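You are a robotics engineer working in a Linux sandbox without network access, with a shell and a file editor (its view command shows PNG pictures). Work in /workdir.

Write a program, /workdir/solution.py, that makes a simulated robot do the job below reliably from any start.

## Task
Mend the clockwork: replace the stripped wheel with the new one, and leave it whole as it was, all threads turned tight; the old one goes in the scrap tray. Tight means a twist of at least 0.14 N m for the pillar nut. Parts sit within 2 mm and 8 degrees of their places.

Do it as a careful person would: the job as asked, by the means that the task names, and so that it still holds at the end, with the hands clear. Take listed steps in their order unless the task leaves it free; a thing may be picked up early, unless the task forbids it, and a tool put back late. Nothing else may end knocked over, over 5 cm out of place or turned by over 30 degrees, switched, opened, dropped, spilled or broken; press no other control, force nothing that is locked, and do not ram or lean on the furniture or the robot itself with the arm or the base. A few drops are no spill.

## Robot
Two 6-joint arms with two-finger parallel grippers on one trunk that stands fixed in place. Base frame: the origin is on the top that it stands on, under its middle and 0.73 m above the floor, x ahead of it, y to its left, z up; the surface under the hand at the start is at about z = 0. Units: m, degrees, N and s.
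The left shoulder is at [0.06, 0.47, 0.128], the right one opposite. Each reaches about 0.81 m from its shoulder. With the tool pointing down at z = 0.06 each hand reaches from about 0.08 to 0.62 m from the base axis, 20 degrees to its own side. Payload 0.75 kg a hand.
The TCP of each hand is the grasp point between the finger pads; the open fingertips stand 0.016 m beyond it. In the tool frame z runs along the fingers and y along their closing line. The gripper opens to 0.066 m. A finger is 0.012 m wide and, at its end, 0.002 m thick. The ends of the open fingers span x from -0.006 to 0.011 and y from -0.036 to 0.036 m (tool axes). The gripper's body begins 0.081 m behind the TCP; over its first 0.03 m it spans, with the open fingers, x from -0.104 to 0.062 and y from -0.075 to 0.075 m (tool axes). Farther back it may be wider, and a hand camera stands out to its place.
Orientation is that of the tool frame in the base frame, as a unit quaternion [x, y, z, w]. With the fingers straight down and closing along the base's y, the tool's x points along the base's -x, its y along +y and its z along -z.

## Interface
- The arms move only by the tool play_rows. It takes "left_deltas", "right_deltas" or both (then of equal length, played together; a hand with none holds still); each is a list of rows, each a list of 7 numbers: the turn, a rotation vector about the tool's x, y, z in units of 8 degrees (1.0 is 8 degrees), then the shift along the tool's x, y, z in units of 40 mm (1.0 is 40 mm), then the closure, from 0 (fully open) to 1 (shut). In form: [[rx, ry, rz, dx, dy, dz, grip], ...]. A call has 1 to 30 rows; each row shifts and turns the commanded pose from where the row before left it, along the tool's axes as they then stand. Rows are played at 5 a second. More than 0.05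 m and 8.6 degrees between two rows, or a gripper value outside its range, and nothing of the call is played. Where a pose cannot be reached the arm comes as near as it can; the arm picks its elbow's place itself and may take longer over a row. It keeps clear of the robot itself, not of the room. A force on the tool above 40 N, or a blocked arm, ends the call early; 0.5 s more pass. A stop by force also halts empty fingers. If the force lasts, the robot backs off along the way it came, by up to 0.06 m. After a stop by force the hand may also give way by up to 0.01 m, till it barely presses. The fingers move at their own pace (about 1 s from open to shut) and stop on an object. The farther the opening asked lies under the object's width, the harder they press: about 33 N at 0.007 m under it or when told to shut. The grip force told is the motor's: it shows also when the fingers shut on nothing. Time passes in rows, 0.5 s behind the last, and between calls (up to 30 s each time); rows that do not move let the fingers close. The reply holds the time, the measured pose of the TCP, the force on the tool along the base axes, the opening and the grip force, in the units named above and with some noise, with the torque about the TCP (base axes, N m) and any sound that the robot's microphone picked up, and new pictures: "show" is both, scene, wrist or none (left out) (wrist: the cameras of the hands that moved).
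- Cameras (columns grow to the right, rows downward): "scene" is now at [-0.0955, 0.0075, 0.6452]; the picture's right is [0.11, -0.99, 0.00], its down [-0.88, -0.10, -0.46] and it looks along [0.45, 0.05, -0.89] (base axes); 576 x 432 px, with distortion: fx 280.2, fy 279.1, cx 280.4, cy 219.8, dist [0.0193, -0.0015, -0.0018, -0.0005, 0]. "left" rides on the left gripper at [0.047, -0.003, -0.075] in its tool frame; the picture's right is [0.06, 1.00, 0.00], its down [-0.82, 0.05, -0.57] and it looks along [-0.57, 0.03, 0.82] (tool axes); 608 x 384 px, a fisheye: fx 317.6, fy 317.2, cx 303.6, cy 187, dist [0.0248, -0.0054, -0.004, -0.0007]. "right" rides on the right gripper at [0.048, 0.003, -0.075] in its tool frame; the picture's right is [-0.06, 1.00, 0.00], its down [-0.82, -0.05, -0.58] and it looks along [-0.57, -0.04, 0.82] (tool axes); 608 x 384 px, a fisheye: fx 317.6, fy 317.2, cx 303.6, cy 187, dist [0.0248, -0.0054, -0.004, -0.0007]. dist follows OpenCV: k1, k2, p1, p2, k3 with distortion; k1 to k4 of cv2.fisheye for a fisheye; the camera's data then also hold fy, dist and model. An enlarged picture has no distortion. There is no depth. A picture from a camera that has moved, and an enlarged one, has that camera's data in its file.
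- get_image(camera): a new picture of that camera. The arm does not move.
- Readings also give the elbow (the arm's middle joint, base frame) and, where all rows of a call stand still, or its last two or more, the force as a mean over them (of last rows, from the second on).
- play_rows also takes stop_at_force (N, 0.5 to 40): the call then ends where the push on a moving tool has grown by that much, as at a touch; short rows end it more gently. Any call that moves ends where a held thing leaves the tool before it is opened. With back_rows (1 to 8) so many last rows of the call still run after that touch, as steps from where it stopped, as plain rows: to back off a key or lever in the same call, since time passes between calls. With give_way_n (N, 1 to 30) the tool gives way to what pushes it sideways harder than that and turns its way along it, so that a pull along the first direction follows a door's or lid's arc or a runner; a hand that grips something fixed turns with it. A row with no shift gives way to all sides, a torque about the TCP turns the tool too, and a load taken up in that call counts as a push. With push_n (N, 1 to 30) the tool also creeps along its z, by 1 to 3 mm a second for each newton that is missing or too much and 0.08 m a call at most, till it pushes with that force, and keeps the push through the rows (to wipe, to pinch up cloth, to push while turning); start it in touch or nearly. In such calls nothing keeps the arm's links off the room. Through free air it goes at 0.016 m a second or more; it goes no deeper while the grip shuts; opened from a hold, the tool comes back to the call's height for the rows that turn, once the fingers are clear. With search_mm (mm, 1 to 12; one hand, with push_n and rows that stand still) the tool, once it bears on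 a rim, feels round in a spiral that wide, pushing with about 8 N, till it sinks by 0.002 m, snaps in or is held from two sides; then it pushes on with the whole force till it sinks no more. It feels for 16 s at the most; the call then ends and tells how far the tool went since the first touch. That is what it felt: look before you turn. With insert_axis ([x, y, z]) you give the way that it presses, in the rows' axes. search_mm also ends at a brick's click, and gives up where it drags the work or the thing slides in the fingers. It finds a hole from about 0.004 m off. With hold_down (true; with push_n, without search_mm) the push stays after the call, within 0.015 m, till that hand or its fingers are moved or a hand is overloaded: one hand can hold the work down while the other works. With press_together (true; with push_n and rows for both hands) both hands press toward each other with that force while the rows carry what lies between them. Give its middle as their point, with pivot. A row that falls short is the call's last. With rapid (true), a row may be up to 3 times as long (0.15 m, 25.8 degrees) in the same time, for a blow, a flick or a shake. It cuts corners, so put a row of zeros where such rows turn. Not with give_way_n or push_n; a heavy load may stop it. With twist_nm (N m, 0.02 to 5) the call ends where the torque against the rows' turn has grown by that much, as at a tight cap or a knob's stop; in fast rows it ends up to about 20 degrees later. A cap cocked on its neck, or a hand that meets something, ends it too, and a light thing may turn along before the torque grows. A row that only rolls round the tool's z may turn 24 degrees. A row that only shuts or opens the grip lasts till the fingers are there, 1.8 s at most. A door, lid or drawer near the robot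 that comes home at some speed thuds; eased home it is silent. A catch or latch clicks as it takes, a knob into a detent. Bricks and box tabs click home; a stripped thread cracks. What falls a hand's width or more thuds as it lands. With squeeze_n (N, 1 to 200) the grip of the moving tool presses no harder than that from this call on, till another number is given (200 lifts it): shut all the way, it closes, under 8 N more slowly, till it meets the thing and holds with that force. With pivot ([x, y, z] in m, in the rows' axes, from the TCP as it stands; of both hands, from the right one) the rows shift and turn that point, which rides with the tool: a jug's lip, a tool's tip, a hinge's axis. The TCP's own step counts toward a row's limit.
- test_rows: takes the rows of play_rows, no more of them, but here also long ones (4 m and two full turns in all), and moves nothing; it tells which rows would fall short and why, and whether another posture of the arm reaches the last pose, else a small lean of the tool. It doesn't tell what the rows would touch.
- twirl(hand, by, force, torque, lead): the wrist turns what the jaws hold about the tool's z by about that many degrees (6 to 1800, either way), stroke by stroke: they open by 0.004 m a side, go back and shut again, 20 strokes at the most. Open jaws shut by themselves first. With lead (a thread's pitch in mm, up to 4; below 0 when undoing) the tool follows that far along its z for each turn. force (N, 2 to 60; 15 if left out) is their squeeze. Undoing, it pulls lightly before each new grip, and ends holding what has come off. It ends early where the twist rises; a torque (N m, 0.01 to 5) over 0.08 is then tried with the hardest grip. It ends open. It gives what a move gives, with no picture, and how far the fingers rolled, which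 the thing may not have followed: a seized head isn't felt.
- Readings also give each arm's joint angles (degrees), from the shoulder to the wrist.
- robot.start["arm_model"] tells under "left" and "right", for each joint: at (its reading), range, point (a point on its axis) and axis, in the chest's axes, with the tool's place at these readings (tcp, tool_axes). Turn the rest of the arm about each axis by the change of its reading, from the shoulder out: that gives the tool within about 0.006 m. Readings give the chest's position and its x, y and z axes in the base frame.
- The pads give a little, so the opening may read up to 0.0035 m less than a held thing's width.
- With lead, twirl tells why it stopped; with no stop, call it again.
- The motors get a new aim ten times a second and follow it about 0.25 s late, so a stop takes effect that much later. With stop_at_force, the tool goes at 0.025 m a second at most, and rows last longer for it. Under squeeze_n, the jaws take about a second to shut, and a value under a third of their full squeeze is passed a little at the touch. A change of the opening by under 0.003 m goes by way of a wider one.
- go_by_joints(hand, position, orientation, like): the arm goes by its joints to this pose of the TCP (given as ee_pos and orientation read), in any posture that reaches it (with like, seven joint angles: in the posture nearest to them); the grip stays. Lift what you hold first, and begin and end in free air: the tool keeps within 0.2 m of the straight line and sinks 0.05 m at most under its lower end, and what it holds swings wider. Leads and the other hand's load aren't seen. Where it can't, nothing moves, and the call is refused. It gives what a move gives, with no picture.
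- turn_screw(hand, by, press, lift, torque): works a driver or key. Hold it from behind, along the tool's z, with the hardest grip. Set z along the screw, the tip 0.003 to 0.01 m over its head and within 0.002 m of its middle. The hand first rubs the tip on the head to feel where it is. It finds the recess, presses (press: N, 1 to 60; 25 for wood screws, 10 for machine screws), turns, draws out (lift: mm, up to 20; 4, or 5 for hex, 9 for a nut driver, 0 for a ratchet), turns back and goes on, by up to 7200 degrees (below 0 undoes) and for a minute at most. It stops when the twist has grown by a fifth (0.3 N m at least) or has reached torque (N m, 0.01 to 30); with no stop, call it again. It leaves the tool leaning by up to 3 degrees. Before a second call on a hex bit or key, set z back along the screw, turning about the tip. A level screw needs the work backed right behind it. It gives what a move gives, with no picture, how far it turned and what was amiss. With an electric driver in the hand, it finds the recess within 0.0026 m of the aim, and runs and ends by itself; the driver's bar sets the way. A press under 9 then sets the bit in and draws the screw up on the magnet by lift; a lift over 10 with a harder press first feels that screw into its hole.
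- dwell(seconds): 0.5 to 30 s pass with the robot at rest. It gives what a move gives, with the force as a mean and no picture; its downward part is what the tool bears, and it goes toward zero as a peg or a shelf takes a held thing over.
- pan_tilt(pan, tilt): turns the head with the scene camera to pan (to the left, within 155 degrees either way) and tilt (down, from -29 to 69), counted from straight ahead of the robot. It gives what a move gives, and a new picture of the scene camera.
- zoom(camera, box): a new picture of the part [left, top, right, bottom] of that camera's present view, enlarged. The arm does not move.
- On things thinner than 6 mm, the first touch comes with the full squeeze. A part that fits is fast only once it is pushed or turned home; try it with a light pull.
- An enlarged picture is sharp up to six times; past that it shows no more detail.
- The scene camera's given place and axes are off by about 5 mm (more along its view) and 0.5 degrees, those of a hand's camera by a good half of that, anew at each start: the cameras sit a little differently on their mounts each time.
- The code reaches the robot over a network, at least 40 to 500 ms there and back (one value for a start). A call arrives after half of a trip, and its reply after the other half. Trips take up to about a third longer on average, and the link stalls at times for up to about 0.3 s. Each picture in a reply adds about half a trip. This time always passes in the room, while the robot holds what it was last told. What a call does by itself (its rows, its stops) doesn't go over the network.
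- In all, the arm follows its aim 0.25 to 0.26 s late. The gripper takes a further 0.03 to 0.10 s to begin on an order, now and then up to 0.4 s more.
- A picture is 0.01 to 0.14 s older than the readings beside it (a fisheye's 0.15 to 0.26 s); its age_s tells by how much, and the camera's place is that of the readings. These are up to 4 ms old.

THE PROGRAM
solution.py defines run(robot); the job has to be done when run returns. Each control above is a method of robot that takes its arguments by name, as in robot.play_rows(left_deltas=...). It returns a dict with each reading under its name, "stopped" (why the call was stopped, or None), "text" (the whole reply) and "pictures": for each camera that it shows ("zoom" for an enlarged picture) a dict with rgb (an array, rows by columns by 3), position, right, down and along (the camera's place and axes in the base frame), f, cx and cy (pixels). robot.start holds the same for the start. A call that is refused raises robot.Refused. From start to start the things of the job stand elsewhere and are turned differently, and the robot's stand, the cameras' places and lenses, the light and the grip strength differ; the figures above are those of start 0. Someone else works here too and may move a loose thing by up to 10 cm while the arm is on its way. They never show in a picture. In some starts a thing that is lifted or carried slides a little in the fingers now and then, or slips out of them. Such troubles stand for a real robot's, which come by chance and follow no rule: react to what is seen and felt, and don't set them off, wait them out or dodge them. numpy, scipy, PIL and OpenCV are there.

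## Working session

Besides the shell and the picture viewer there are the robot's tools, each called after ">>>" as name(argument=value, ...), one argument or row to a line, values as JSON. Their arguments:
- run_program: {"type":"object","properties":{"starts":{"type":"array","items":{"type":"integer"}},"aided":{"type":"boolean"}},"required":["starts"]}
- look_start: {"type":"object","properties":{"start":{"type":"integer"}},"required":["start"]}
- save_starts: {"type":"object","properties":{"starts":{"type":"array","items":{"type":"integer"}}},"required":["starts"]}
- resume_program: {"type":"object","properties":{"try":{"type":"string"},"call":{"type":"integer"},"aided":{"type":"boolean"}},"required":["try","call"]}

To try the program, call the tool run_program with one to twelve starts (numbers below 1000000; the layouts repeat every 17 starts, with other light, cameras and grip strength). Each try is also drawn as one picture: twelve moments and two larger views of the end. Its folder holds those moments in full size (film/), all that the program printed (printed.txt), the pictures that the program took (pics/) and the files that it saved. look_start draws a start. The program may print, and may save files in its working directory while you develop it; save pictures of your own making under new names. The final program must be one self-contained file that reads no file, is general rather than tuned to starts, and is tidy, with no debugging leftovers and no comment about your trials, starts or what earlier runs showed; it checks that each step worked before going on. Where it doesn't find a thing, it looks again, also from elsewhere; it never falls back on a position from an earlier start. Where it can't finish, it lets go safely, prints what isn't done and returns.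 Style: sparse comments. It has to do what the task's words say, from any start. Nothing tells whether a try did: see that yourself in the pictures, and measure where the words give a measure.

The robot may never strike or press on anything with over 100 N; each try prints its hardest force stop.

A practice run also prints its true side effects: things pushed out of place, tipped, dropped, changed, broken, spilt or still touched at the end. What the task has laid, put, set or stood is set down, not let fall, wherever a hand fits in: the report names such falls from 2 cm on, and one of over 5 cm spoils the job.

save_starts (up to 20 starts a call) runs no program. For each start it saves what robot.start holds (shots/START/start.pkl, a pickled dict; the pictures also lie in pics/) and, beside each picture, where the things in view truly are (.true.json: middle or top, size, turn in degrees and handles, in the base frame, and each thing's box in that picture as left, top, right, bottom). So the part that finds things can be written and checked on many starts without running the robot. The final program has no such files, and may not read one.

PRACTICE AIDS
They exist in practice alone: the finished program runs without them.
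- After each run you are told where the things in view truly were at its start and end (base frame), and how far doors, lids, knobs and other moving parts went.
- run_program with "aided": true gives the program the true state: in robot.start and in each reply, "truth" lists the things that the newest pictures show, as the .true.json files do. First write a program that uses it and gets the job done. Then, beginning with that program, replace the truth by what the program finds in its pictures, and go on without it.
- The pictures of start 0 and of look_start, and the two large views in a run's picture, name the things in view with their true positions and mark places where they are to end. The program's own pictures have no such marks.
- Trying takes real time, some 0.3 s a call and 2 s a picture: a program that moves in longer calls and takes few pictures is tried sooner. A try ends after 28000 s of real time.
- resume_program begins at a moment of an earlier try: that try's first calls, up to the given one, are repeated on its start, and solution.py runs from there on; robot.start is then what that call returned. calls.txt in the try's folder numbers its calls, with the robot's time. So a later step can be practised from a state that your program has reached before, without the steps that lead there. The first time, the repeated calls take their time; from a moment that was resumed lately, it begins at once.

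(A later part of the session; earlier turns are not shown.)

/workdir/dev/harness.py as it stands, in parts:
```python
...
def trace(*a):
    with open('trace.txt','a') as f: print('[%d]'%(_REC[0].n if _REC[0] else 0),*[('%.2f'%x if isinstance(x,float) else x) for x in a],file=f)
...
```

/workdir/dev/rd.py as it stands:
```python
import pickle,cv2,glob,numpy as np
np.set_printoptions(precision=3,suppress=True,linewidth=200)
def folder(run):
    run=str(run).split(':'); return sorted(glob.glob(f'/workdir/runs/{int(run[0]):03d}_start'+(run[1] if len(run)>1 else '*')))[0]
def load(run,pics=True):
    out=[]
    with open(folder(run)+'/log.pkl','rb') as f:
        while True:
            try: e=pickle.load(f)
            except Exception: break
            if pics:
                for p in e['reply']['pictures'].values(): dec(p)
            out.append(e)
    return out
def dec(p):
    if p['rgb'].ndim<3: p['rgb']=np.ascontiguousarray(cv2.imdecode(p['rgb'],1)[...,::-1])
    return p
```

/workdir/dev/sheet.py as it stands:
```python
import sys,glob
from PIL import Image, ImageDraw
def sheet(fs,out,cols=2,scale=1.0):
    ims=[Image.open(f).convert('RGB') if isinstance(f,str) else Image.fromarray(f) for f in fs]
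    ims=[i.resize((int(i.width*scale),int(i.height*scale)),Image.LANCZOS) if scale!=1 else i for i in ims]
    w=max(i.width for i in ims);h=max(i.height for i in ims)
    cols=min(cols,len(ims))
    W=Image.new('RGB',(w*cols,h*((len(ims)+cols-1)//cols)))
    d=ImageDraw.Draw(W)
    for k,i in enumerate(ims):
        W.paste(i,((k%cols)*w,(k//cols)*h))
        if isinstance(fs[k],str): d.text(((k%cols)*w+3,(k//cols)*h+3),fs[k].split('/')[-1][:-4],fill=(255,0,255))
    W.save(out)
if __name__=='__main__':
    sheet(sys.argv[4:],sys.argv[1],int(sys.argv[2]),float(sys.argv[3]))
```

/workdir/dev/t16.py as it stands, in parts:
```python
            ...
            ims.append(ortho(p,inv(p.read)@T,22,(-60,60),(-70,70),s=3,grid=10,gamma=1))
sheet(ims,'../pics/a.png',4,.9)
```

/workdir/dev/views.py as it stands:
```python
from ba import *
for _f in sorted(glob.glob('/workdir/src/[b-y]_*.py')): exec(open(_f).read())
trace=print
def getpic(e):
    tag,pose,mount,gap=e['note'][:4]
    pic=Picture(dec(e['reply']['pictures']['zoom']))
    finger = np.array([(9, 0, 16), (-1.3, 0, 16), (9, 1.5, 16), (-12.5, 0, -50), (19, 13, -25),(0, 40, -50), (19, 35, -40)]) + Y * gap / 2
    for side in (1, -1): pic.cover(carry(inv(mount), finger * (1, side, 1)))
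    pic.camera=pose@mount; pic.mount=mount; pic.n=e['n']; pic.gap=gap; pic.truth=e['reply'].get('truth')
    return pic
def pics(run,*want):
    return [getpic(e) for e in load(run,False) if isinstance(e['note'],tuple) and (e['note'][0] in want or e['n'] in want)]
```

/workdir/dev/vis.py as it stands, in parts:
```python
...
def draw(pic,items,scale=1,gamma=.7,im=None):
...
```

>>> run_program(
  starts=[0,23,28,31],
  aided=true,
)

```text
start 0: the program crashed; ended at 901 s after 626 calls; force stops 0; side effects: t anchor is still touched; picture: runs/017_start0/film.png
truly, at the start (base frame, m): new wheel middle [0.069, -0.167, 0.021], turned 124.0 degrees; fourth wheel middle [0.18, -0.056, 0.04], turned -90.0 degrees; escape wheel middle [0.172, -0.074, 0.04], turned -90.0 degrees; blue anchor middle [0.173, -0.089, 0.04], turned -90.0 degrees; train bridge middle [0.163, -0.074, 0.057], turned -90.0 degrees; pillar nut middle [0.145, -0.037, 0.063], turned -90.0 degrees; pillar nut middle [0.179, -0.111, 0.063], turned -90.0 degrees; stripped wheel middle [0.171, -0.035, 0.04], turned -90.0 degrees; scrap tray top [0.112, 0.3, 0.004], turned -78.0 degrees; brass frame middle [0.171, -0.035, 0.043], turned -90.0 degrees; leaflet middle [0.322, 0.302, 0.133], turned -88.0 degrees; arbor block middle [0.184, -0.324, 0.009], turned -68.0 degrees; bridge rest middle [0.103, 0.173, 0.007], turned -64.0 degrees; scrap tray middle [0.112, 0.3, 0.011], turned -78.0 degrees
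truly, at the end (base frame, m): new wheel middle [0.171, -0.035, 0.04], turned 91.0 degrees; fourth wheel middle [0.18, -0.057, 0.04], turned -90.0 degrees; escape wheel middle [0.171, -0.074, 0.04], turned -83.0 degrees; blue anchor middle [0.175, -0.082, 0.055], turned -101.0 degrees; train bridge middle [0.281, -0.243, 0.002], turned -90.0 degrees; pillar nut middle [0.264, -0.151, 0.005], turned -166.0 degrees; pillar nut middle [0.213, -0.191, 0.005], turned -159.0 degrees; stripped wheel middle [0.112, 0.299, 0.025], turned -89.0 degrees; scrap tray top [0.112, 0.3, 0.004], turned -78.0 degrees; brass frame middle [0.171, -0.035, 0.043], turned -90.0 degrees; arbor block middle [0.185, -0.325, 0.009], turned -69.0 degrees; bridge rest middle [0.103, 0.173, 0.007], turned -64.0 degrees; leaflet middle [0.322, 0.302, 0.133], turned -88.0 degrees; scrap tray middle [0.112, 0.3, 0.011], turned -78.0 degrees
Traceback (most recent call last):
  File "solution.py", line 1350, in run
    f(*a)
    ~^^^^
  File "solution.py", line 1271, in put_back
    self.insert(arm, self.frame, seat)
    ~~~~~~~~~~~^^^^^^^^^^^^^^^^^^^^^^^
  File "solution.py", line 1149, in insert
    raise Trouble(f"the {part.name} does not go into its place")
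<run_path>.Trouble: the anchor does not go into its place

start 23: the program crashed; ended at 1004 s after 700 calls; force stops 0; side effects: none; picture: runs/017_start23/film.png
truly, at the start (base frame, m): new wheel middle [0.33, -0.028, 0.021], turned -138.0 degrees; fourth wheel middle [0.13, -0.006, 0.04], turned -90.0 degrees; escape wheel middle [0.122, -0.024, 0.04], turned -90.0 degrees; blue anchor middle [0.123, -0.039, 0.04], turned -90.0 degrees; train bridge middle [0.113, -0.024, 0.057], turned -90.0 degrees; pillar nut middle [0.095, 0.013, 0.063], turned -90.0 degrees; pillar nut middle [0.129, -0.061, 0.063], turned -90.0 degrees; stripped wheel middle [0.121, 0.015, 0.04], turned -90.0 degrees; scrap tray top [0.008, 0.265, 0.004], turned -71.0 degrees; leaflet middle [0.275, 0.342, 0.133], turned -93.0 degrees; brass frame middle [0.121, 0.015, 0.043], turned -90.0 degrees; bridge rest middle [0.029, 0.133, 0.007], turned -106.0 degrees; scrap tray middle [0.008, 0.265, 0.011], turned -71.0 degrees; arbor block middle [0.19, -0.268, 0.009], turned -84.0 degrees
truly, at the end (base frame, m): new wheel middle [0.121, 0.015, 0.04], turned 169.0 degrees; fourth wheel middle [0.131, -0.006, 0.04], turned -90.0 degrees; escape wheel middle [0.122, -0.025, 0.04], turned -88.0 degrees; blue anchor middle [0.125, -0.039, 0.04], turned -98.0 degrees; train bridge middle [0.113, -0.024, 0.061], turned -90.0 degrees; pillar nut middle [0.215, -0.105, 0.005], turned 167.0 degrees; pillar nut middle [0.166, -0.142, 0.005], turned 121.0 degrees; stripped wheel middle [0.008, 0.263, 0.025], turned -91.0 degrees; scrap tray top [0.008, 0.265, 0.004], turned -71.0 degrees; brass frame middle [0.121, 0.015, 0.043], turned -90.0 degrees; bridge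 rest middle [0.029, 0.133, 0.007], turned -106.0 degrees; leaflet middle [0.275, 0.342, 0.133], turned -93.0 degrees; arbor block middle [0.188, -0.271, 0.009], turned -84.0 degrees; scrap tray middle [0.008, 0.265, 0.011], turned -71.0 degrees
Traceback (most recent call last):
  File "solution.py", line 1350, in run
    f(*a)
    ~^^^^
  File "solution.py", line 1276, in put_back
    picture = self.fix(arm, without=part)
  File "solution.py", line 1040, in fix
    raise Trouble("the hand camera does not show the frame")
<run_path>.Trouble: the hand camera does not show the frame

start 28: the program crashed; ended at 597 s after 383 calls; force stops 0; side effects: t third is still touched; picture: runs/017_start28/film.png
truly, at the start (base frame, m): new wheel middle [0.077, -0.252, 0.017], turned 92.0 degrees; fourth wheel middle [0.18, 0.044, 0.04], turned -90.0 degrees; escape wheel middle [0.172, 0.026, 0.04], turned -90.0 degrees; blue anchor middle [0.173, 0.011, 0.04], turned -90.0 degrees; train bridge middle [0.163, 0.026, 0.057], turned -90.0 degrees; pillar nut middle [0.145, 0.063, 0.063], turned -90.0 degrees; pillar nut middle [0.179, -0.011, 0.063], turned -90.0 degrees; stripped wheel middle [0.171, 0.065, 0.04], turned -90.0 degrees; scrap tray top [0.035, 0.285, 0.004], turned -119.0 degrees; leaflet middle [0.321, 0.396, 0.133], turned -90.0 degrees; brass frame middle [0.171, 0.065, 0.043], turned -90.0 degrees; bridge rest middle [0.166, 0.288, 0.007], turned -66.0 degrees; arbor block middle [0.11, -0.183, 0.009], turned -53.0 degrees; scrap tray middle [0.035, 0.285, 0.011], turned -119.0 degrees
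truly, at the end (base frame, m): new wheel middle [0.151, 0.022, 0.105], turned 87.0 degrees; fourth wheel middle [0.13, -0.169, 0.029], turned -91.0 degrees; escape wheel middle [0.062, -0.16, 0.029], turned -89.0 degrees; blue anchor middle [0.1, -0.124, 0.029], turned -91.0 degrees; train bridge middle [0.276, -0.144, 0.002], turned -91.0 degrees; pillar nut middle [0.259, -0.055, 0.005], turned 122.0 degrees; pillar nut middle [0.208, -0.093, 0.005], turned 166.0 degrees; stripped wheel middle [0.035, 0.283, 0.025], turned -91.0 degrees; scrap tray top [0.035, 0.284, 0.004], turned -119.0 degrees; brass frame middle [0.171, 0.065, 0.043], turned -90.0 degrees; arbor block middle [0.11, -0.183, 0.009], turned -53.0 degrees; bridge rest middle [0.166, 0.288, 0.007], turned -66.0 degrees; scrap tray middle [0.035, 0.284, 0.011], turned -119.0 degrees; leaflet middle [0.321, 0.396, 0.133], turned -90.0 degrees
Traceback (most recent call last):
  File "solution.py", line 1350, in run
    f(*a)
    ~^^^^
  File "solution.py", line 1271, in put_back
    self.insert(arm, self.frame, seat)
    ~~~~~~~~~~~^^^^^^^^^^^^^^^^^^^^^^^
  File "solution.py", line 1137, in insert
    self.travel(arm, goal(max(35, TRAVEL_HEIGHT - 8 - seat[2, 3]) if thing is self.frame else 55))
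    ~~~~~~~~~~~^^^^^^^^^^^^^^^^^^^^^^^^^^^^^^^^^^^^^^^^^^^^^^^^^^^^^^^^^^^^^^^^^^^^^^^^^^^^^^^^^^^
  File "solution.py", line 994, in travel
    arm.glide(*self.route(arm, goal))
    ~~~~~~~~~^^^^^^^^^^^^^^^^^^^^^^^^
  File "solution.py", line 696, in glide
    self.play(self.path(aims[0], aims[1:]) + aims[-1:], rapid=True)
    ~~~~~~~~~^^^^^^^^^^^^^^^^^^^^^^^^^^^^^^^^^^^^^^^^^^^^^^^^^^^^^^
  File "solution.py", line 604, in play
    raise Trouble(f"the {self.side} arm was stopped: {reply['stopped'] or 'out of reach'}")
<run_path>.Trouble: the right arm was stopped: out of reach

start 31: the program crashed; ended at 139 s after 78 calls; force stops 0; side effects: none; picture: runs/017_start31/film.png
truly, at the start (base frame, m): new wheel middle [0.038, -0.196, 0.021], turned 18.0 degrees; fourth wheel middle [0.18, -0.106, 0.04], turned -90.0 degrees; escape wheel middle [0.172, -0.124, 0.04], turned -90.0 degrees; blue anchor middle [0.173, -0.139, 0.04], turned -90.0 degrees; train bridge middle [0.163, -0.124, 0.057], turned -90.0 degrees; pillar nut middle [0.145, -0.087, 0.063], turned -90.0 degrees; pillar nut middle [0.179, -0.161, 0.063], turned -90.0 degrees; stripped wheel middle [0.171, -0.085, 0.04], turned -90.0 degrees; scrap tray top [0.034, 0.123, 0.004], turned -115.0 degrees; brass frame middle [0.171, -0.085, 0.043], turned -90.0 degrees; leaflet middle [0.331, 0.202, 0.133], turned -88.0 degrees; bridge rest middle [0.18, 0.166, 0.007], turned -80.0 degrees; arbor block middle [0.176, -0.35, 0.009], turned -102.0 degrees; scrap tray middle [0.034, 0.123, 0.011], turned -115.0 degrees
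truly, at the end (base frame, m): new wheel middle [0.038, -0.196, 0.021], turned 18.0 degrees; fourth wheel middle [0.18, -0.106, 0.04], turned -90.0 degrees; escape wheel middle [0.172, -0.124, 0.04], turned -90.0 degrees; blue anchor middle [0.173, -0.139, 0.04], turned -90.0 degrees; train bridge middle [0.163, -0.124, 0.057], turned -90.0 degrees; pillar nut middle [0.145, -0.087, 0.063], turned -90.0 degrees; pillar nut middle [0.075, -0.246, 0.009], turned -173.0 degrees; stripped wheel middle [0.171, -0.085, 0.04], turned -90.0 degrees; scrap tray top [0.034, 0.123, 0.004], turned -115.0 degrees; arbor block middle [0.176, -0.35, 0.009], turned -102.0 degrees; brass frame middle [0.171, -0.085, 0.043], turned -90.0 degrees; leaflet middle [0.331, 0.202, 0.133], turned -88.0 degrees; bridge rest middle [0.18, 0.166, 0.007], turned -80.0 degrees; scrap tray middle [0.034, 0.123, 0.011], turned -115.0 degrees
Traceback (most recent call last):
  File "solution.py", line 1350, in run
    f(*a)
    ~^^^^
  File "solution.py", line 1235, in take_off_nut
    self.lay_aside(self.right)
    ~~~~~~~~~~~~~~^^^^^^^^^^^^
  File "solution.py", line 1169, in lay_aside
    self.travel(arm, shift(z=30) @ pose @ inv(part.local))
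    ~~~~~~~~~~~^^^^^^^^^^^^^^^^^^^^^^^^^^^^^^^^^^^^^^^^^^^
  File "solution.py", line 994, in travel
    arm.glide(*self.route(arm, goal))
    ~~~~~~~~~^^^^^^^^^^^^^^^^^^^^^^^^
  File "solution.py", line 696, in glide
    self.play(self.path(aims[0], aims[1:]) + aims[-1:], rapid=True)
    ~~~~~~~~~^^^^^^^^^^^^^^^^^^^^^^^^^^^^^^^^^^^^^^^^^^^^^^^^^^^^^^
  File "solution.py", line 604, in play
    raise Trouble(f"the {self.side} arm was stopped: {reply['stopped'] or 'out of reach'}")
<run_path>.Trouble: the right arm was stopped: stopped in row 11 (right hand): the held thing left the tool; the commanded pose is now the measured one
```

```bash
cd /workdir; cat > dev/st.sh <<'E'
#!/bin/bash
# st.sh run start from to [exclude]
f=$(ls -d /workdir/runs/$(printf %03d $1)_start$2)/trace.txt
awk -v a=$3 -v b=$4 '/=== STEP/{k=$4} k!="" && k>=a && k<=b' $f | grep -v "${5:-settle\|glide\|lower\|TEXT test_rows\|CHECKPOINT}" | sed 's/  */ /g; s/\[ /[/g' | cut -c1-${W:-125}
E
chmod +x dev/st.sh; dev/st.sh 17 0 3 3; dev/st.sh 17 0 10 10
```

```text
[196] === STEP 3 take_out ['anchor']
[197] easiest 0 [181.24 -88.75 62.2 ] 89.79 0.00 115.96
[200] fix 0.73 [0.7 -0.11 0.09 0.03 0.22 0.11]
[203] fix 0.71 [-0.31 0.21 -0.19 0.02 0.1 -0.01]
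[211] closed anchor 3.40
[214] held anchor 0.33 [-0.82 -0.1 -0.12 -0.07 0.18 -0.25] [2.69 -0.4 42.09] 3.40
[215] easiest 0 [194.3 -267.16 50.11] 89.71 0.78 179.31
[217] held anchor 0.31 [0.03 0.02 0.01 0.01 -0.02 0.01] [2.72 -0.39 42.09] 3.40
[217] see block 0.86 [0.26 -0.5 0.63 -0.04 -0.02 -0.03] [189.91 -323.42 0.63] 0.04
[223] held anchor 0.31 [-0.09 -0.06 -0. -0.04 -0.09 -0.02] [2.63 -0.44 42.09] 3.40
[223] see block 0.79 [0.14 0.08 0.44 0.02 -0. 0.02] [190.05 -323.35 1.07] 0.03
[237] inserted anchor -0.16
[237] TRUE blue anchor [189. -266. 29.] [8. 50.] -92.00 2
[240] TRUE blue anchor [188. -266. 29.] [8. 50.] -92.00 2
[529] === STEP 10 put_back ['anchor']
[530] easiest 0 [197.09 -267.59 51.9 ] 89.42 1.09 175.49
[533] see block 0.52 [0.34 0.37 -0.13 -0.39 -0.37 0.55] [191.35 -323.82 0.4 ] 0.62
[538] see block 0.40 [0.22 -0.03 0.3 0. 0.13 0.04] [191.57 -323.85 0.7 ] 0.75
[543] closed anchor 3.40
[546] held anchor 0.08 [0.2 0.12 0.01 0.03 -0.42 -0.45] [3.52 0.23 43.65] 3.40
[548] held anchor 0.18 [-0.1 0.03 -0.02 0.11 -0.21 -0.42] [3.42 0.27 43.63] 3.40
[548] fix 0.69 [0.21 -0.37 0.15 0.04 0.01 -0.14]
[552] held anchor 0.17 [-0.04 0.13 -0.02 0.06 -0.11 -0.24] [3.39 0.4 43.61] 3.40
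[552] fix 0.63 [-0.41 0.04 0.04 -0.02 0.12 0.09]
[563] inserted anchor 2.71
[563] TRUE blue anchor [173. -86. 43.] [20. 65.] -101.00 11
[565] held anchor 0.14 [0.01 0.02 0.01 0.04 -0.09 -0.04] [3.4 0.42 43.62] 3.60
[565] fix 0.58 [-0.08 0.13 -0.2 0.04 -0.08 -0.01]
[574] inserted anchor 2.30
[574] TRUE blue anchor [174. -86. 43.] [20. 65.] -101.00 10
[576] held anchor 0.17 [0.1 -0.01 0.01 0.01 0.23 0.52] [3.5 0.41 43.63] 3.60
[576] fix 0.57 [0.14 -0.07 0.05 0.06 -0.1 -0.02]
[588] inserted anchor 2.27
[588] TRUE blue anchor [173. -86. 43.] [20. 65.] -101.00 9
[590] held anchor 0.14 [0.09 0.03 0. -0.01 0.2 0.33] [3.59 0.44 43.63] 3.60
[590] fix 0.58 [0.18 -0.24 -0.07 -0.06 0.16 0. ]
[605] inserted anchor 12.69
[605] TRUE blue anchor [175. -81. 54.] [33. 75.] -100.00 3
[607] held anchor 0.09 [-0.22 -0.11 -0.05 -0.08 -0.06 -0.32] [3.37 0.34 43.58] 3.60
[607] fix 0.62 [-0.33 -0.02 -0.08 0.11 -0.12 0.08]
[612] inserted anchor 11.82
[612] TRUE blue anchor [175. -82. 53.] [32. 74.] -100.00 1
[614] held anchor 0.17 [-0.14 -0.01 -0. 0.01 0.03 0. ] [3.23 0.33 43.57] 3.60
[614] fix 0.60 [0.17 0.39 -0. -0.1 0. -0.07]
[618] inserted anchor 7.73
[618] TRUE blue anchor [174. -86. 49.] [28. 70.] -101.00 3
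[620] held anchor 0.13 [0.07 0.03 -0. 0.03 0.01 -0.31] [3.3 0.36 43.57] 3.60
[620] fix 0.58 [-0.29 -0.18 0.1 0.05 0.08 0.05]
[625] inserted anchor 12.25
[625] TRUE blue anchor [175. -81. 53.] [32. 74.] -101.00 3
```

```bash
cd /workdir/dev && cat > crop.py <<'E'
import sys
from vis import *
# crop.py run cols scale x0,y0,x1,y1 n...
L=load(sys.argv[1],False); cols=int(sys.argv[2]); sc=float(sys.argv[3]); x0,y0,x1,y1=map(int,sys.argv[4].split(',')); want=sys.argv[5:]
ims=[]
for e in L:
    if str(e['n']) in want:
        for p in e['reply']['pictures'].values():
            im=(255*(dec(p)['rgb']/255)**.7).astype('uint8')[y0:y1,x0:x1].copy(); cv2.putText(im,'%d'%(e['n']),(4,16),0,.5,(255,0,255),1); ims.append(im)
sheet(ims,'../pics/a.png',cols,sc)
E
python crop.py 17:0 5 1.3 190,200,420,480 214 533 538 546 552; cat > tru.py <<'E'
import sys
from rd import *
last=None
for e in load(sys.argv[1],False):
    if int(sys.argv[3])<=e['n']<=int(sys.argv[4]):
        cur=[(np.round(np.array(t['centre'])*1e3).astype(int).tolist(),t['yaw'],t['tilt']) for t in e['reply'].get('truth') or [] if sys.argv[2] in t['name'] and 'centre' in t]
        if cur and cur!=last: print(e['n'],*cur,e['reply'].get('right_finger_gap'),end=' | '); last=cur
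print()
E
python tru.py 17:0 anchor 236 548;python tru.py 17:0 escape 280 500 | cut -c1-900;  python tru.py 17:0 fourth 330 450 | cut -c1-900
```

```text
236 ([189, -266, 29], -92.0, 2) 0.0034 | 239 ([188, -266, 29], -92.0, 2) 0.0196 | 270 ([188, -266, 29], -92.0, 3) 0.0034 | 277 ([188, -265, 29], -92.0, 3) 0.0196 | 316 ([188, -265, 29], -92.0, 4) 0.0034 | 457 ([189, -265, 29], -93.0, 8) 0.0034 | 497 ([189, -265, 29], -93.0, 9) 0.0034 | 498 ([188, -265, 29], -93.0, 9) 0.0034 | 543 ([190, -265, 29], -99.0, 10) 0.0034 | 544 ([190, -265, 45], -99.0, 10) 0.0034 | 545 ([190, -265, 66], -100.0, 10) 0.0034 | 547 ([172, -83, 106], -101.0, 9) 0.0034 | 548 ([172, -82, 106], -101.0, 9) None | 
280 ([144, -289, 29], -90.0, 0) 0.0334 | 457 ([145, -289, 29], -91.0, 0) 0.0034 | 497 ([146, -289, 29], -91.0, 1) 0.0034 | 498 ([146, -290, 46], -91.0, 1) 0.0034 | 499 ([147, -290, 68], -92.0, 1) 0.0034 | 
330 ([206, -315, 29], -90.0, 2) 0.0196 | 
```

View /workdir/pics/a.png

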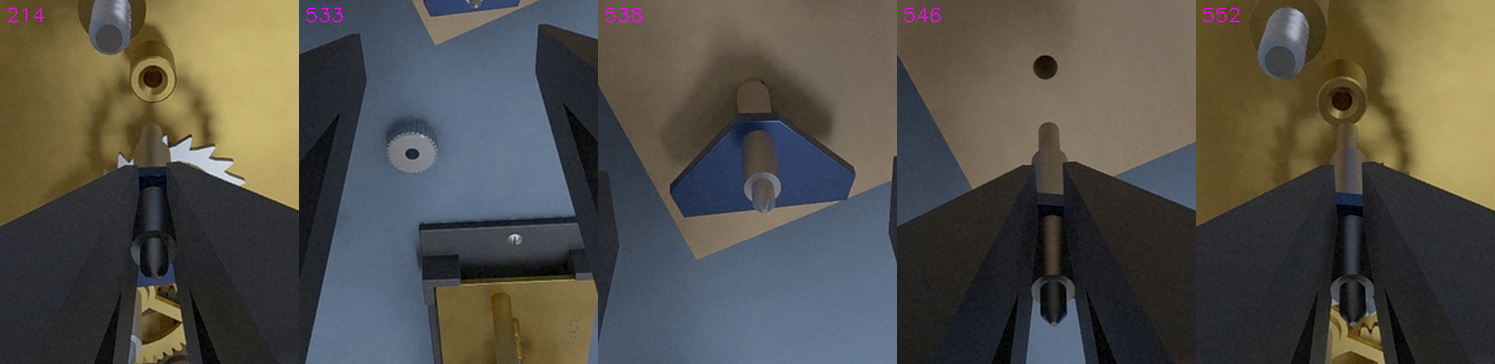

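```bash
cd /workdir; dev/st.sh 17 23 11 11 'settle\|glide\|test_rows'; dev/st.sh 17 28 7 7 | tail -8; W=400 dev/st.sh 17 28 7 7 | grep TEXT;  W=300 dev/st.sh 17 31 0 0 'settle\|TRUE'; cd dev; python tru.py 17:31 nut 70 78
```

```text
[647] === STEP 11 put_back ['bridge']
[648] easiest 0 [99.17 -143.13 15.13] 90.19 0.59 86.99
[651] see bridge 0.80 [1.08 -0.65 -0.97 -0.2 -0.38 0.16] [95.61 -126.27 -0.67] 0.30
[655] see bridge 0.81 [-0.03 -0.07 0.51 -0.2 -0.11 -0.14] [95.58 -126.34 -0.15] 0.20
[659] lower [0.04 -0.13 -3.21 0. -0.34 -0.21] 2.50 3.27 [0.6, 0.8, 2.6]
[660] lower [0.45 0.12 -0.93 -0.16 -0.38 -0.33] 2.50 2.29 [0.6, 1.7, 6.1]
[661] lower [0.44 0.22 -0.83 -0.16 -0.38 -0.41] 2.50 0.10 [-1.3, -0.7, 13.5]
[663] closed bridge 24.10
[666] held bridge 0.81 [0.72 -0.21 0.2 -0.06 0.11 0.03] [-16.94 4.15 16.18] 24.10
[668] held bridge 0.60 [0.03 -0.02 0.01 -0.03 0.02 0.02] [-16.92 4.13 16.19] 24.10
[668] fix 0.60 [-0.46 0.63 -0.16 -0.11 -0.29 -0.19]
[676] held bridge 0.60 [0.01 -0.03 -0.03 -0.02 -0.01 0.01] [-16.91 4.1 16.15] 24.10
[676] fix 0.57 [0.02 -0.14 -0.28 -0.05 -0.03 0.02]
[680] lower [-0.05 -0.13 -15.67 0.15 0.52 -0.1 ] 2.50 1.48 [1.0, 1.6, 2.9]
[681] lower [0.23 -0.4 -14.67 0.08 0.42 -0.29] 2.50 1.00 [-1.5, 1.1, 2.3]
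[682] lower [0.11 0.3 -12.97 0.09 0.41 -0.64] 2.50 1.71 [0.3, 1.6, 1.7]
[683] lower [0.61 0.05 -11.73 0.02 0.32 -0.82] 2.50 1.24 [0.4, 2.2, 3.0]
[684] lower [0.65 0.08 -11.61 0.03 0.31 -0.83] 2.50 0.12 [-0.8, -1.8, 3.3]
[685] lower [0.32 -0.27 -10.89 -0.05 0.23 -0.75] 3.50 0.72 [-1.5, 0.3, 4.3]
[686] lower [0.3 -0.05 -9.02 -0.13 0.14 -0.79] 2.50 1.86 [-0.1, 3.2, 2.2]
[687] lower [0.38 0.13 -7.28 -0.29 0.11 -0.75] 2.50 1.74 [-0.3, 1.8, 2.4]
[688] lower [0.22 -0. -6.59 -0.45 0.1 -0.78] 2.50 0.69 [-0.8, 2.4, 2.5]
[689] lower [0.22 -0. -6.29 -0.45 0.1 -0.78] 2.50 0.30 [0.4, 0.5, 2.6]
[690] lower [0.4 -0.06 -5.18 -0.45 0.1 -0.95] 3.50 1.11 [0.2, 1.7, 3.3]
[691] lower [0.47 -0.03 -4.7 -0.43 -0.07 -0.96] 2.50 0.48 [-0.9, 2.8, 3.9]
[692] lower [0.31 -0.11 -2.04 -0.76 -0.1 -0.93] 3.50 2.66 [0.4, 4.1, 4.0]
[693] lower [0.22 -0.1 -1.62 -0.76 -0.11 -0.94] 2.50 0.42 [-1.0, 2.6, 4.9]
[694] lower [0.22 -0.29 -1.11 -0.84 -0.19 -1.03] 3.50 0.51 [0.6, 3.5, 6.4]
[695] lower [0.25 -0.34 -0.88 -1.08 -0.29 -0.97] 4.50 0.24 [0.9, 1.5, 8.5]
[695] inserted bridge 0.88
[695] TRUE train bridge [113. -24. 60.] [54. 66.] -89.00 5
[695] TRUE bridge rest [29. 133. 7.] [0. 14.] -106.00 0
[700] fix 0.31 [0.27 0.06 0.14 0.1 0.21 0.05]
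[363] === STEP 7 put_back ['new wheel']
[364] easiest 0 [76.52 -254.76 34.77] 87.51 14.60 162.28
[367] see new wheel 0.79 [-1.34 3. 0.12 0.18 0.3 0.13] [80.42 -237.37 -0.23] 38.33
[372] see new wheel 0.78 [-0.1 -0.27 0.46 0.03 0.07 0.01] [80.32 -237.64 0.23] 38.34
[379] closed new wheel 3.50
[382] held new wheel 0.68 [-0.65 -0.12 -0.08 -0.32 0.08 1.51] [-7.01 -0.18 37.93] 3.50
[383] TEXT play_rows ['right hand out of reach, approached as far as the arm can: row 20 (row 20: joint 5 at its end (1 is at
[383] TEXT play_rows ['right hand out of reach, approached as far as the arm can: row 20 (row 20: joint 5 at its end (1 is at the shoulder); short by 0.014 m and 2.0 degrees)'] None
[14] === STEP 0 take_off_nut ['far nut']
[15] glide [172.1 -134.4 128. ] 90.16 [0.16 -0.36 -0.85 0.08 -0.02 -0.34] [0. 0. 0. 0. 0. 0.]
[16] fix 0.75 [4.04 -2.19 -2.21 -1.13 -1.19 -1.27]
[17] TEXT test_rows ['every row is in reach'] None
[17] easiest 0 [180.23 -157.56 76.9 ] 90.64 0.00 107.06
[19] glide [179.41 -156.99 105.27] 90.77 [-0.31 -1.56 0.21 0.25 -0.43 -0.35] [0. 0. 0. 0. 0. 0.]
[20] fix 0.70 [0.5 0.16 0.35 0.02 -0.01 0.04]
[23] fix 0.70 [0.35 0.07 -0.32 0.12 0.07 0.01]
[31] TEXT test_rows ['every row is in reach'] None
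[32] TEXT test_rows ['every row is in reach'] None
[32] stroke ends [-94, 230]
[36] closed far nut 18.70
[37] wound 2101.50 [0.03 -0.22 0.51 0.57 -0.04 0.3 ] 18.70 [0.3, 2.8, 5.8] [-0.27, -0.01, -0.1]
[41] closed far nut 18.20
[42] wound 1777.50 [0.02 -0.24 0.83 0.46 -0.08 0.55] 17.70 [0.6, 2.7, 3.2] [0.05, 0.06, -0.13]
[46] closed far nut 18.20
[47] wound 1453.50 [1.01 0.72 0.16 0.72 -0.09 0.41] 17.40 [0.1, 1.7, 4.7] [-0.29, 0.12, -0.1]
[52] closed far nut 18.20
[53] wound 1129.50 [0.23 0.08 0.48 0.62 -0.14 0.05] 17.70 [-0.8, 0.9, 2.9] [0.01, -0.14, -0.08]
[57] closed far nut 18.20
[58] wound 805.50 [0.4 0.27 0.59 0.57 -0.03 0.31] 17.70 [-1.1, 1.0, 3.1] [-0.09, -0.01, -0.1]
[62] closed far nut 18.20
[63] wound 481.50 [0.54 0.09 0.81 0.56 -0.02 1.03] 17.70 [-2.5, -1.0, 3.4] [0.12, 0.02, -0.15]
[67] closed far nut 18.20
[68] wound 157.50 [0.69 0.28 0.4 0.61 -0.13 0.57] 17.70 [0.1, 0.4, 3.3] [-0.16, 0.02, -0.07]
[72] closed far nut 18.20
[73] wound 0 [0.03 -0.43 -1.46 -0.29 0.12 0.99] 17.70 [-2.3, -2.9, 0.1] [0.0, 0.01, -0.07]
[74] closed far nut 17.70
[76] held far nut 0.61 [-0.64 -0.12 -0.43 -0.02 -0.48 -0. ] [3.41 -0.12 19.53] 17.70
[77] TEXT test_rows ['every row is in reach'] None
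[77] easiest 0 [209.94 -236.52 19.52] 88.37 0.23 129.84
[78] TEXT play_rows ['stopped in row 11 (right hand): the held thing left the tool; the commanded pose is now the measured one'] stopped in row 11 (right hand): the held thing left the tool; the commanded pose is now the measured one
70 ([145, -87, 63], -90.0, 0) ([180, -160, 68], -18.0, 0) 0.0356 | 73 ([145, -87, 63], -90.0, 0) ([179, -161, 69], 156.0, 1) 0.0177 | 75 ([145, -87, 63], -90.0, 0) ([181, -160, 86], 156.0, 2) 0.0177 | 78 ([145, -87, 63], -90.0, 0) ([75, -246, 9], -173.0, 90) 0.0 | 
```

```bash
cd /workdir; dev/st.sh 17 23 7 10 'settle\|glide\|test_rows\|lower\|fix\|easiest\|CHECK\|closed'; cd dev; python tru.py 17:23 anchor 600 700; python tru.py 17:23 'train' 676 700;  python crop.py 17:23 3 .8 0,0,608,608 646 676 700
```

```text
[441] === STEP 7 put_back ['new wheel']
[445] see new wheel 0.81 [-1.54 -0.36 -0.58 0.18 0.44 0.15] [335.01 -28.06 -0.68] 0.25
[451] see new wheel 0.80 [-0.26 0. 0.41 0.13 0.09 -0.12] [334.75 -28.06 -0.27] 0.37
[458] held new wheel 0.74 [0.46 0.06 -0.22 -0. 0.78 -0.6 ] [-1.41 -0.2 39.37] 3.80
[460] held new wheel 0.59 [0.02 0.06 0.12 -0.04 0.17 -0.07] [-1.39 -0.15 39.48] 3.80
[471] held new wheel 0.56 [0.02 -0.08 0.04 0.02 0.08 0.49] [-1.37 -0.23 39.52] 3.80
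[492] inserted new wheel -1.54
[492] TRUE new wheel [121. 15. 40.] [19. 61.] 169.00 2
[492] TRUE fourth wheel [213. -266. 29.] [8. 50.] -90.00 1
[492] TRUE escape wheel [160. -223. 29.] [8. 50.] -89.00 1
[492] TRUE stripped wheel [8. 263. 25.] [4. 45.] -91.00 0
[497] check new wheel 0.69 [0.13 -0.08 -0.19 -0.12 -0.01 0.83]
[497] TRUE new wheel [121. 15. 40.] [19. 61.] 169.00 0
[497] TRUE fourth wheel [213. -266. 29.] [8. 50.] -90.00 1
[497] TRUE escape wheel [160. -223. 29.] [8. 50.] -89.00 1
[497] TRUE stripped wheel [8. 263. 25.] [4. 45.] -91.00 0
[497] === STEP 8 put_back ['fourth wheel']
[501] see block 0.62 [0.08 -0.73 -0.9 -0.48 0.22 -0.03] [192.3 -267.5 0.03] 0.59
[507] see block 0.52 [0.14 -0.2 0.2 -0.42 0.04 -0.09] [192.44 -267.7 0.23] 0.34
[515] held fourth wheel 0.67 [-1.16 0.04 -0.18 -0.17 0.48 0.24] [2.81 -0.35 40.38] 3.50
[517] held fourth wheel 0.62 [0.06 0.07 0.03 -0.14 0.11 -0.23] [2.87 -0.28 40.41] 3.50
[523] held fourth wheel 0.61 [-0.02 0.05 -0.05 -0.13 -0.07 0.27] [2.86 -0.23 40.36] 3.50
[537] inserted fourth wheel -0.91
[537] TRUE new wheel [121. 15. 40.] [19. 61.] 169.00 0
[537] TRUE fourth wheel [131. -6. 40.] [19. 61.] -90.00 1
[537] TRUE escape wheel [160. -224. 29.] [8. 50.] -90.00 2
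[537] TRUE stripped wheel [8. 263. 25.] [4. 45.] -91.00 0
[542] check fourth wheel 0.78 [-0.1 0.21 -0.36 0.31 0.09 0.38]
[542] TRUE new wheel [121. 15. 40.] [19. 61.] 169.00 0
[542] TRUE fourth wheel [131. -6. 40.] [19. 61.] -90.00 1
[542] TRUE escape wheel [160. -224. 29.] [8. 50.] -90.00 2
[542] TRUE stripped wheel [8. 263. 25.] [4. 45.] -91.00 0
[542] === STEP 9 put_back ['escape wheel']
[546] see block 0.57 [-0.49 -0.94 0.14 -0.09 0.31 -0.57] [191.95 -268.64 0.37] 0.06
[550] see block 0.49 [-0.19 0.44 -0.38 -0.03 0.23 -0.1 ] [191.76 -268.2 -0.01] 0.22
[559] held escape wheel 0.63 [-0.13 -0.05 -0.08 0.02 -0.32 -1.43] [3.59 -0.11 41.69] 3.50
[561] held escape wheel 0.56 [0.06 0.01 -0.1 0. -0.05 -0.09] [3.65 -0.1 41.58] 3.50
[566] held escape wheel 0.58 [-0.03 0.01 -0.08 0.02 -0.08 -0.12] [3.63 -0.09 41.5 ] 3.50
[585] inserted escape wheel 0.10
[585] TRUE new wheel [121. 15. 40.] [19. 61.] 169.00 0
[585] TRUE fourth wheel [131. -6. 40.] [19. 61.] -90.00 0
[585] TRUE escape wheel [122. -24. 40.] [19. 61.] -88.00 1
[585] TRUE stripped wheel [8. 263. 25.] [4. 45.] -91.00 0
[590] check escape wheel 0.74 [-0.05 -0.09 -0.16 -1.01 0.01 0.6 ]
[590] TRUE new wheel [121. 15. 40.] [19. 61.] 169.00 0
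[590] TRUE fourth wheel [131. -6. 40.] [19. 61.] -90.00 0
[590] TRUE escape wheel [122. -24. 40.] [19. 61.] -88.00 1
[590] TRUE stripped wheel [8. 263. 25.] [4. 45.] -91.00 0
[590] === STEP 10 put_back ['anchor']
[594] see block 0.53 [-0.39 -1.05 0.58 -0.09 -0.39 0.75] [191.37 -269.26 0.57] 0.25
[598] see block 0.37 [0.03 0.37 -0.19 0.02 -0.03 -0.18] [191.4 -268.88 0.38] 0.26
[607] held anchor 0.09 [0.11 -0. 0.03 -0. -0.32 -0.05] [4.05 -0.01 43.54] 3.50
[609] held anchor 0.22 [-0.03 -0.28 -0. 0. -0.28 -0.29] [4.01 -0.3 43.54] 3.50
[614] held anchor 0.14 [0.35 -0.01 0.02 0.03 0.03 0.22] [4.36 -0.31 43.56] 3.50
[627] inserted anchor 2.20
[627] TRUE blue anchor [124. -36. 42.] [20. 64.] -98.00 11
[629] held anchor 0.20 [-0.09 -0.2 -0.08 0. 0.27 1.58] [4.27 -0.51 43.48] 3.50
[642] inserted anchor 1.84
[642] TRUE blue anchor [124. -36. 42.] [20. 64.] -98.00 9
[647] check anchor 0.71 [-0.32 0.39 0.75 0.61 4.17 -8.16]
[647] TRUE blue anchor [125. -39. 41.] [19. 62.] -99.00 4
600 ([206, -213, 29], -96.0, 9) 0.0196 | 604 ([206, -213, 28], -96.0, 9) 0.0035 | 605 ([206, -215, 43], -97.0, 9) 0.0035 | 606 ([206, -216, 62], -97.0, 10) 0.0035 | 608 ([132, -31, 102], -98.0, 8) 0.0035 | 610 ([125, -35, 102], -97.0, 9) 0.0035 | 611 ([124, -35, 83], -97.0, 10) 0.0035 | 612 ([124, -34, 68], -97.0, 8) 0.0035 | 613 ([124, -34, 59], -97.0, 9) 0.0035 | 615 ([124, -33, 54], -97.0, 9) 0.0035 | 616 ([124, -35, 52], -97.0, 9) 0.0035 | 617 ([124, -36, 52], -97.0, 9) 0.0035 | 618 ([124, -35, 53], -97.0, 10) 0.0035 | 620 ([124, -32, 53], -97.0, 9) 0.0035 | 621 ([125, -34, 53], -97.0, 9) 0.0035 | 622 ([124, -35, 53], -97.0, 9) 0.0035 | 623 ([124, -35, 50], -97.0, 10) 0.0035 | 624 ([124, -35, 46], -97.0, 10) 0.0035 | 625 ([124, -36, 43], -97.0, 10) 0.0035 | 626 ([124, -36, 42], -98.0, 10) 0.0035 | 627 ([124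, -36, 42], -98.0, 11) 0.0035 | 628 ([124, -37, 48], -100.0, 10) 0.0035 | 630 ([123, -34, 51], -99.0, 9) 0.0035 | 631 ([123, -34, 52], -99.0, 9) 0.0035 | 633 ([124, -35, 53], -99.0, 9) 0.0035 | 636 ([123, -36, 49], -98.0, 9) 0.0035 | 637 ([123, -35, 48], -98.0, 9) 0.0035 | 638 ([124, -35, 47], -98.0, 9) 0.0035 | 639 ([124, -36, 44], -98.0, 9) 0.0035 | 640 ([124, -36, 43], -98.0, 9) 0.0035 | 641 ([124, -36, 42], -98.0, 9) 0.0035 | 644 ([125, -39, 41], -99.0, 4) 0.0196 | 691 ([125, -39, 40], -99.0, 5) 0.0241 | 693 ([125, -39, 40], -98.0, 5) 0.0241 | 
676 ([114, -25, 78], -90.0, 1) None | 677 ([113, -23, 77], -90.0, 0) 0.0241 | 678 ([114, -23, 74], -90.0, 0) 0.0241 | 679 ([114, -24, 74], -90.0, 0) 0.0241 | 680 ([113, -24, 73], -90.0, 0) 0.0241 | 681 ([114, -24, 72], -90.0, 0) 0.0241 | 682 ([114, -25, 70], -89.0, 0) 0.0241 | 683 ([113, -25, 69], -89.0, 0) 0.0241 | 685 ([113, -24, 68], -89.0, 0) 0.0241 | 686 ([113, -24, 66], -89.0, 0) 0.0241 | 687 ([113, -24, 65], -89.0, 0) 0.0241 | 688 ([113, -24, 64], -89.0, 1) 0.0241 | 689 ([113, -25, 64], -89.0, 1) 0.0241 | 690 ([113, -24, 63], -89.0, 1) 0.0241 | 691 ([113, -24, 62], -89.0, 1) 0.0241 | 692 ([113, -24, 61], -89.0, 4) 0.0241 | 693 ([113, -24, 61], -89.0, 5) 0.0241 | 694 ([113, -24, 60], -89.0, 5) 0.0241 | 696 ([113, -24, 61], -89.0, 5) 0.0241 | 697 ([113, -24, 61], -90.0, 5) 0.0403 | 
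```

View /workdir/pics/a.png

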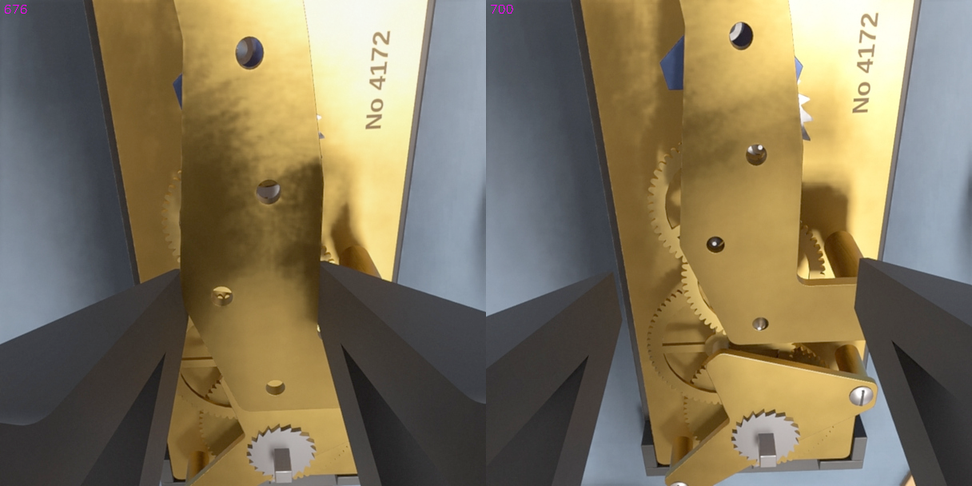

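```bash
cd /workdir/dev; python tru.py 13 anchor 0 700; python tru.py 14 anchor 0 400;python tru.py 14 escape 0 400; python tru.py 17:23 anchor 0 600; python tru.py 17:28 anchor 0 600; for n in 'new w' fourth escape; do python tru.py 17:23 "$n" 590 700; done; cat > t17.py <<'E'
from views import *
ims=[]
for e in load('14',False):
    if e['note']==('side',): ims.append((255*(dec(e['reply']['pictures']['zoom'])['rgb']/255)**.6).astype('uint8'))
ims.append(draw(pics('17:23',647)[0],[])[80:512])
sheet(ims,'../pics/a.png',3,.8)
E
python t17.py
```

```text
0 ([173, -89, 40], -90.0, 1) 0.0659 | 15 ([173, -88, 40], -90.0, 1) 0.0188 | 17 ([174, -89, 40], -91.0, 1) 0.0357 | 21 ([174, -88, 40], -91.0, 1) 0.0177 | 38 ([173, -88, 40], -92.0, 1) 0.0177 | 39 ([174, -88, 40], -91.0, 1) 0.0177 | 43 ([173, -88, 40], -92.0, 1) 0.0186 | 44 ([174, -88, 40], -91.0, 1) 0.0186 | 54 ([173, -88, 40], -91.0, 1) 0.0177 | 85 ([173, -88, 40], -92.0, 1) 0.0177 | 89 ([173, -88, 40], -91.0, 1) 0.0186 | 97 ([173, -89, 40], -91.0, 1) 0.0188 | 102 ([173, -88, 40], -91.0, 1) 0.0182 | 105 ([173, -88, 40], -92.0, 1) 0.0181 | 111 ([173, -88, 40], -91.0, 1) 0.0186 | 116 ([173, -89, 40], -91.0, 1) 0.0186 | 
165 ([173, -89, 40], -91.0, 1) 0.0659 | 178 ([173, -89, 40], -92.0, 1) 0.0034 | 180 ([173, -90, 55], -92.0, 1) 0.0034 | 181 ([174, -91, 88], -93.0, 2) 0.0034 | 183 ([147, -99, 324], -97.0, 73) 0.0034 | 184 ([147, -99, 325], -98.0, 73) None | 185 ([147, -99, 324], -98.0, 73) None | 187 ([209, -312, 69], -90.0, 0) 0.0034 | 189 ([205, -309, 48], -91.0, 1) 0.0034 | 190 ([206, -310, 47], -92.0, 1) 0.0034 | 192 ([205, -311, 44], -92.0, 0) 0.0034 | 193 ([206, -310, 43], -92.0, 0) 0.0034 | 194 ([205, -311, 42], -92.0, 0) 0.0034 | 195 ([205, -312, 43], -92.0, 0) 0.0034 | 196 ([205, -310, 42], -92.0, 0) 0.0034 | 197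 ([205, -311, 41], -92.0, 1) 0.0034 | 198 ([206, -312, 41], -92.0, 1) 0.0034 | 199 ([207, -310, 41], -92.0, 0) 0.0034 | 200 ([206, -310, 35], -92.0, 0) 0.0034 | 201 ([205, -310, 32], -92.0, 0) 0.0034 | 202 ([205, -310, 29], -92.0, 0) 0.0034 | 203 ([205, -310, 29], -92.0, 1) 0.0034 | 207 ([205, -309, 29], -92.0, 9) 0.0196 | 243 ([205, -308, 29], -92.0, 9) 0.0034 | 
165 ([171, -74, 40], -90.0, 0) 0.0659 | 218 ([171, -74, 40], -90.0, 1) 0.0196 | 222 ([171, -74, 40], -90.0, 0) 0.0034 | 224 ([171, -74, 54], -90.0, 0) 0.0034 | 225 ([171, -72, 87], -91.0, 0) 0.0034 | 226 ([171, -72, 88], -91.0, 0) None | 227 ([144, -288, 73], -90.0, 1) 0.0034 | 228 ([144, -289, 73], -90.0, 1) None | 229 ([143, -287, 49], -90.0, 1) 0.0034 | 230 ([143, -287, 47], -90.0, 0) 0.0034 | 232 ([144, -286, 44], -90.0, 1) 0.0034 | 233 ([143, -289, 42], -90.0, 0) 0.0034 | 236 ([143, -288, 38], -90.0, 0) 0.0034 | 237 ([143, -289, 42], -90.0, 1) 0.0034 | 238 ([144, -288, 42], -90.0, 0) 0.0034 | 241 ([143, -289, 42], -90.0, 1) 0.0034 | 242 ([143, -288, 37], -90.0, 0) 0.0034 | 243 ([143, -288, 35], -90.0, 1) 0.0034 | 244 ([143, -288, 32], -90.0, 0) 0.0034 | 245 ([143, -288, 30], -90.0, 1) 0.0034 | 246 ([143, -288, 29], -90.0, 1) 0.0034 | 247 ([143, -287, 29], -90.0, 1) 0.0034 | 248 ([143, -288, 29], -90.0, 2) 0.0034 | 249 ([144, -288, 29], -90.0, 2) 0.0196 | 
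0 ([123, -39, 40], -90.0, 1) 0.0661 | 29 ([124, -39, 40], -90.0, 1) 0.036 | 33 ([123, -39, 40], -90.0, 1) 0.0185 | 34 ([123, -38, 40], -90.0, 1) 0.0175 | 36 ([124, -38, 40], -94.0, 1) 0.0357 | 62 ([124, -39, 40], -94.0, 1) 0.0175 | 67 ([123, -39, 40], -94.0, 1) 0.0175 | 124 ([124, -39, 40], -93.0, 1) 0.0185 | 136 ([124, -38, 40], -93.0, 1) 0.0175 | 152 ([123, -38, 40], -93.0, 1) 0.0185 | 159 ([124, -39, 40], -93.0, 1) 0.0178 | 169 ([123, -39, 40], -93.0, 1) 0.0185 | 170 ([124, -39, 40], -93.0, 1) 0.0175 | 183 ([124, -39, 40], -97.0, 1) 0.0185 | 248 ([125, -39, 53], -98.0, 2) 0.0035 | 249 ([126, -40, 69], -98.0, 2) 0.0035 | 252 ([206, -215, 90], -95.0, 2) 0.0035 | 254 ([207, -214, 74], -94.0, 1) 0.0035 | 255 ([208, -213, 58], -94.0, 0) 0.0035 | 256 ([208, -215, 50], -95.0, 1) 0.0035 | 258 ([207, -213, 44], -93.0, 1) 0.0035 | 259 ([208, -215, 41], -94.0, 1) 0.0035 | 260 ([207, -215, 41], -94.0, 1) 0.0035 | 263 ([207, -214, 42], -94.0, 0) 0.0035 | 264 ([208, -214, 42], -94.0, 0) 0.0035 | 265 ([209, -213, 39], -94.0, 0) 0.0035 | 266 ([208, -213, 37], -94.0, 0) 0.0035 | 267 ([207, -213, 36], -94.0, 0) 0.0035 | 268 ([207, -213, 34], -94.0, 0) 0.0035 | 269 ([207, -213, 33], -94.0, 0) 0.0035 | 270 ([208, -213, 31], -94.0, 0) 0.0035 | 271 ([208, -213, 29], -94.0, 0) 0.0035 | 274 ([208, -211, 29], -95.0, 9) 0.0203 | 341 ([207, -211, 29], -95.0, 9) 0.0035 | 379 ([207, -212, 29], -95.0, 9) 0.0035 | 403 ([207, -211, 29], -95.0, 9) 0.0035 | 405 ([207, -211, 29], -96.0, 9) 0.0196 | 512 ([207, -212, 29], -96.0, 9) 0.0035 | 557 ([206, -213, 29], -96.0, 9) 0.0035 | 
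0 ([173, 11, 40], -90.0, 1) 0.0659 | 39 ([173, 12, 40], -90.0, 1) 0.0186 | 79 ([173, 11, 40], -90.0, 1) 0.0184 | 119 ([173, 12, 40], -90.0, 1) 0.0175 | 138 ([174, 12, 40], -90.0, 1) 0.0184 | 153 ([174, 12, 40], -91.0, 1) 0.0181 | 192 ([174, 12, 40], -90.0, 1) 0.0243 | 193 ([174, 11, 40], -91.0, 1) 0.0243 | 223 ([173, 10, 51], -91.0, 2) 0.0035 | 224 ([173, 11, 67], -91.0, 3) 0.0035 | 227 ([105, -125, 93], -91.0, 0) 0.0035 | 229 ([100, -126, 93], -90.0, 1) 0.0035 | 230 ([100, -126, 78], -91.0, 1) 0.0035 | 231 ([100, -126, 63], -91.0, 1) 0.0035 | 232 ([100, -126, 52], -91.0, 1) 0.0035 | 233 ([100, -126, 49], -91.0, 1) 0.0035 | 235 ([100, -126, 43], -91.0, 1) 0.0035 | 236 ([100, -126, 41], -91.0, 1) 0.0035 | 237 ([100, -128, 41], -91.0, 1) 0.0035 | 238 ([99, -127, 42], -90.0, 1) 0.0035 | 239 ([101, -126, 42], -90.0, 1) 0.0035 | 240 ([100, -126, 42], -91.0, 1) 0.0035 | 241 ([100, -126, 40], -91.0, 1) 0.0035 | 242 ([100, -126, 37], -91.0, 1) 0.0035 | 243 ([100, -126, 35], -91.0, 1) 0.0035 | 244 ([100, -126, 33], -91.0, 1) 0.0035 | 245 ([100, -126, 31], -91.0, 1) 0.0035 | 246 ([100, -126, 29], -91.0, 1) 0.0035 | 249 ([100, -125, 29], -91.0, 4) 0.0194 | 285 ([100, -125, 29], -91.0, 5) 0.0035 | 290 ([100, -125, 29], -91.0, 6) 0.0035 | 291 ([100, -125, 29], -91.0, 7) 0.0194 | 325 ([99, -124, 29], -91.0, 7) 0.0035 | 326 ([100, -124, 29], -91.0, 8) 0.0194 | 
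590 ([121, 15, 40], 169.0, 0) None | 
590 ([131, -6, 40], -90.0, 0) None | 
590 ([122, -24, 40], -88.0, 1) None | 620 ([122, -23, 40], -88.0, 3) 0.0035 | 621 ([122, -24, 40], -88.0, 0) 0.0035 | 626 ([122, -24, 40], -88.0, 1) 0.0035 | 627 ([122, -24, 40], -88.0, 2) 0.0035 | 628 ([122, -24, 40], -88.0, 1) 0.0035 | 641 ([122, -24, 40], -89.0, 1) 0.0035 | 642 ([122, -24, 40], -89.0, 2) 0.0035 | 644 ([122, -24, 40], -89.0, 1) 0.0196 | 690 ([122, -24, 40], -89.0, 2) 0.0241 | 691 ([122, -25, 40], -89.0, 2) 0.0241 | 692 ([122, -25, 40], -89.0, 3) 0.0241 | 693 ([122, -25, 40], -88.0, 2) 0.0241 | 695 ([122, -24, 40], -88.0, 2) 0.0241 | 697 ([122, -25, 40], -88.0, 2) 0.0403 | 
```

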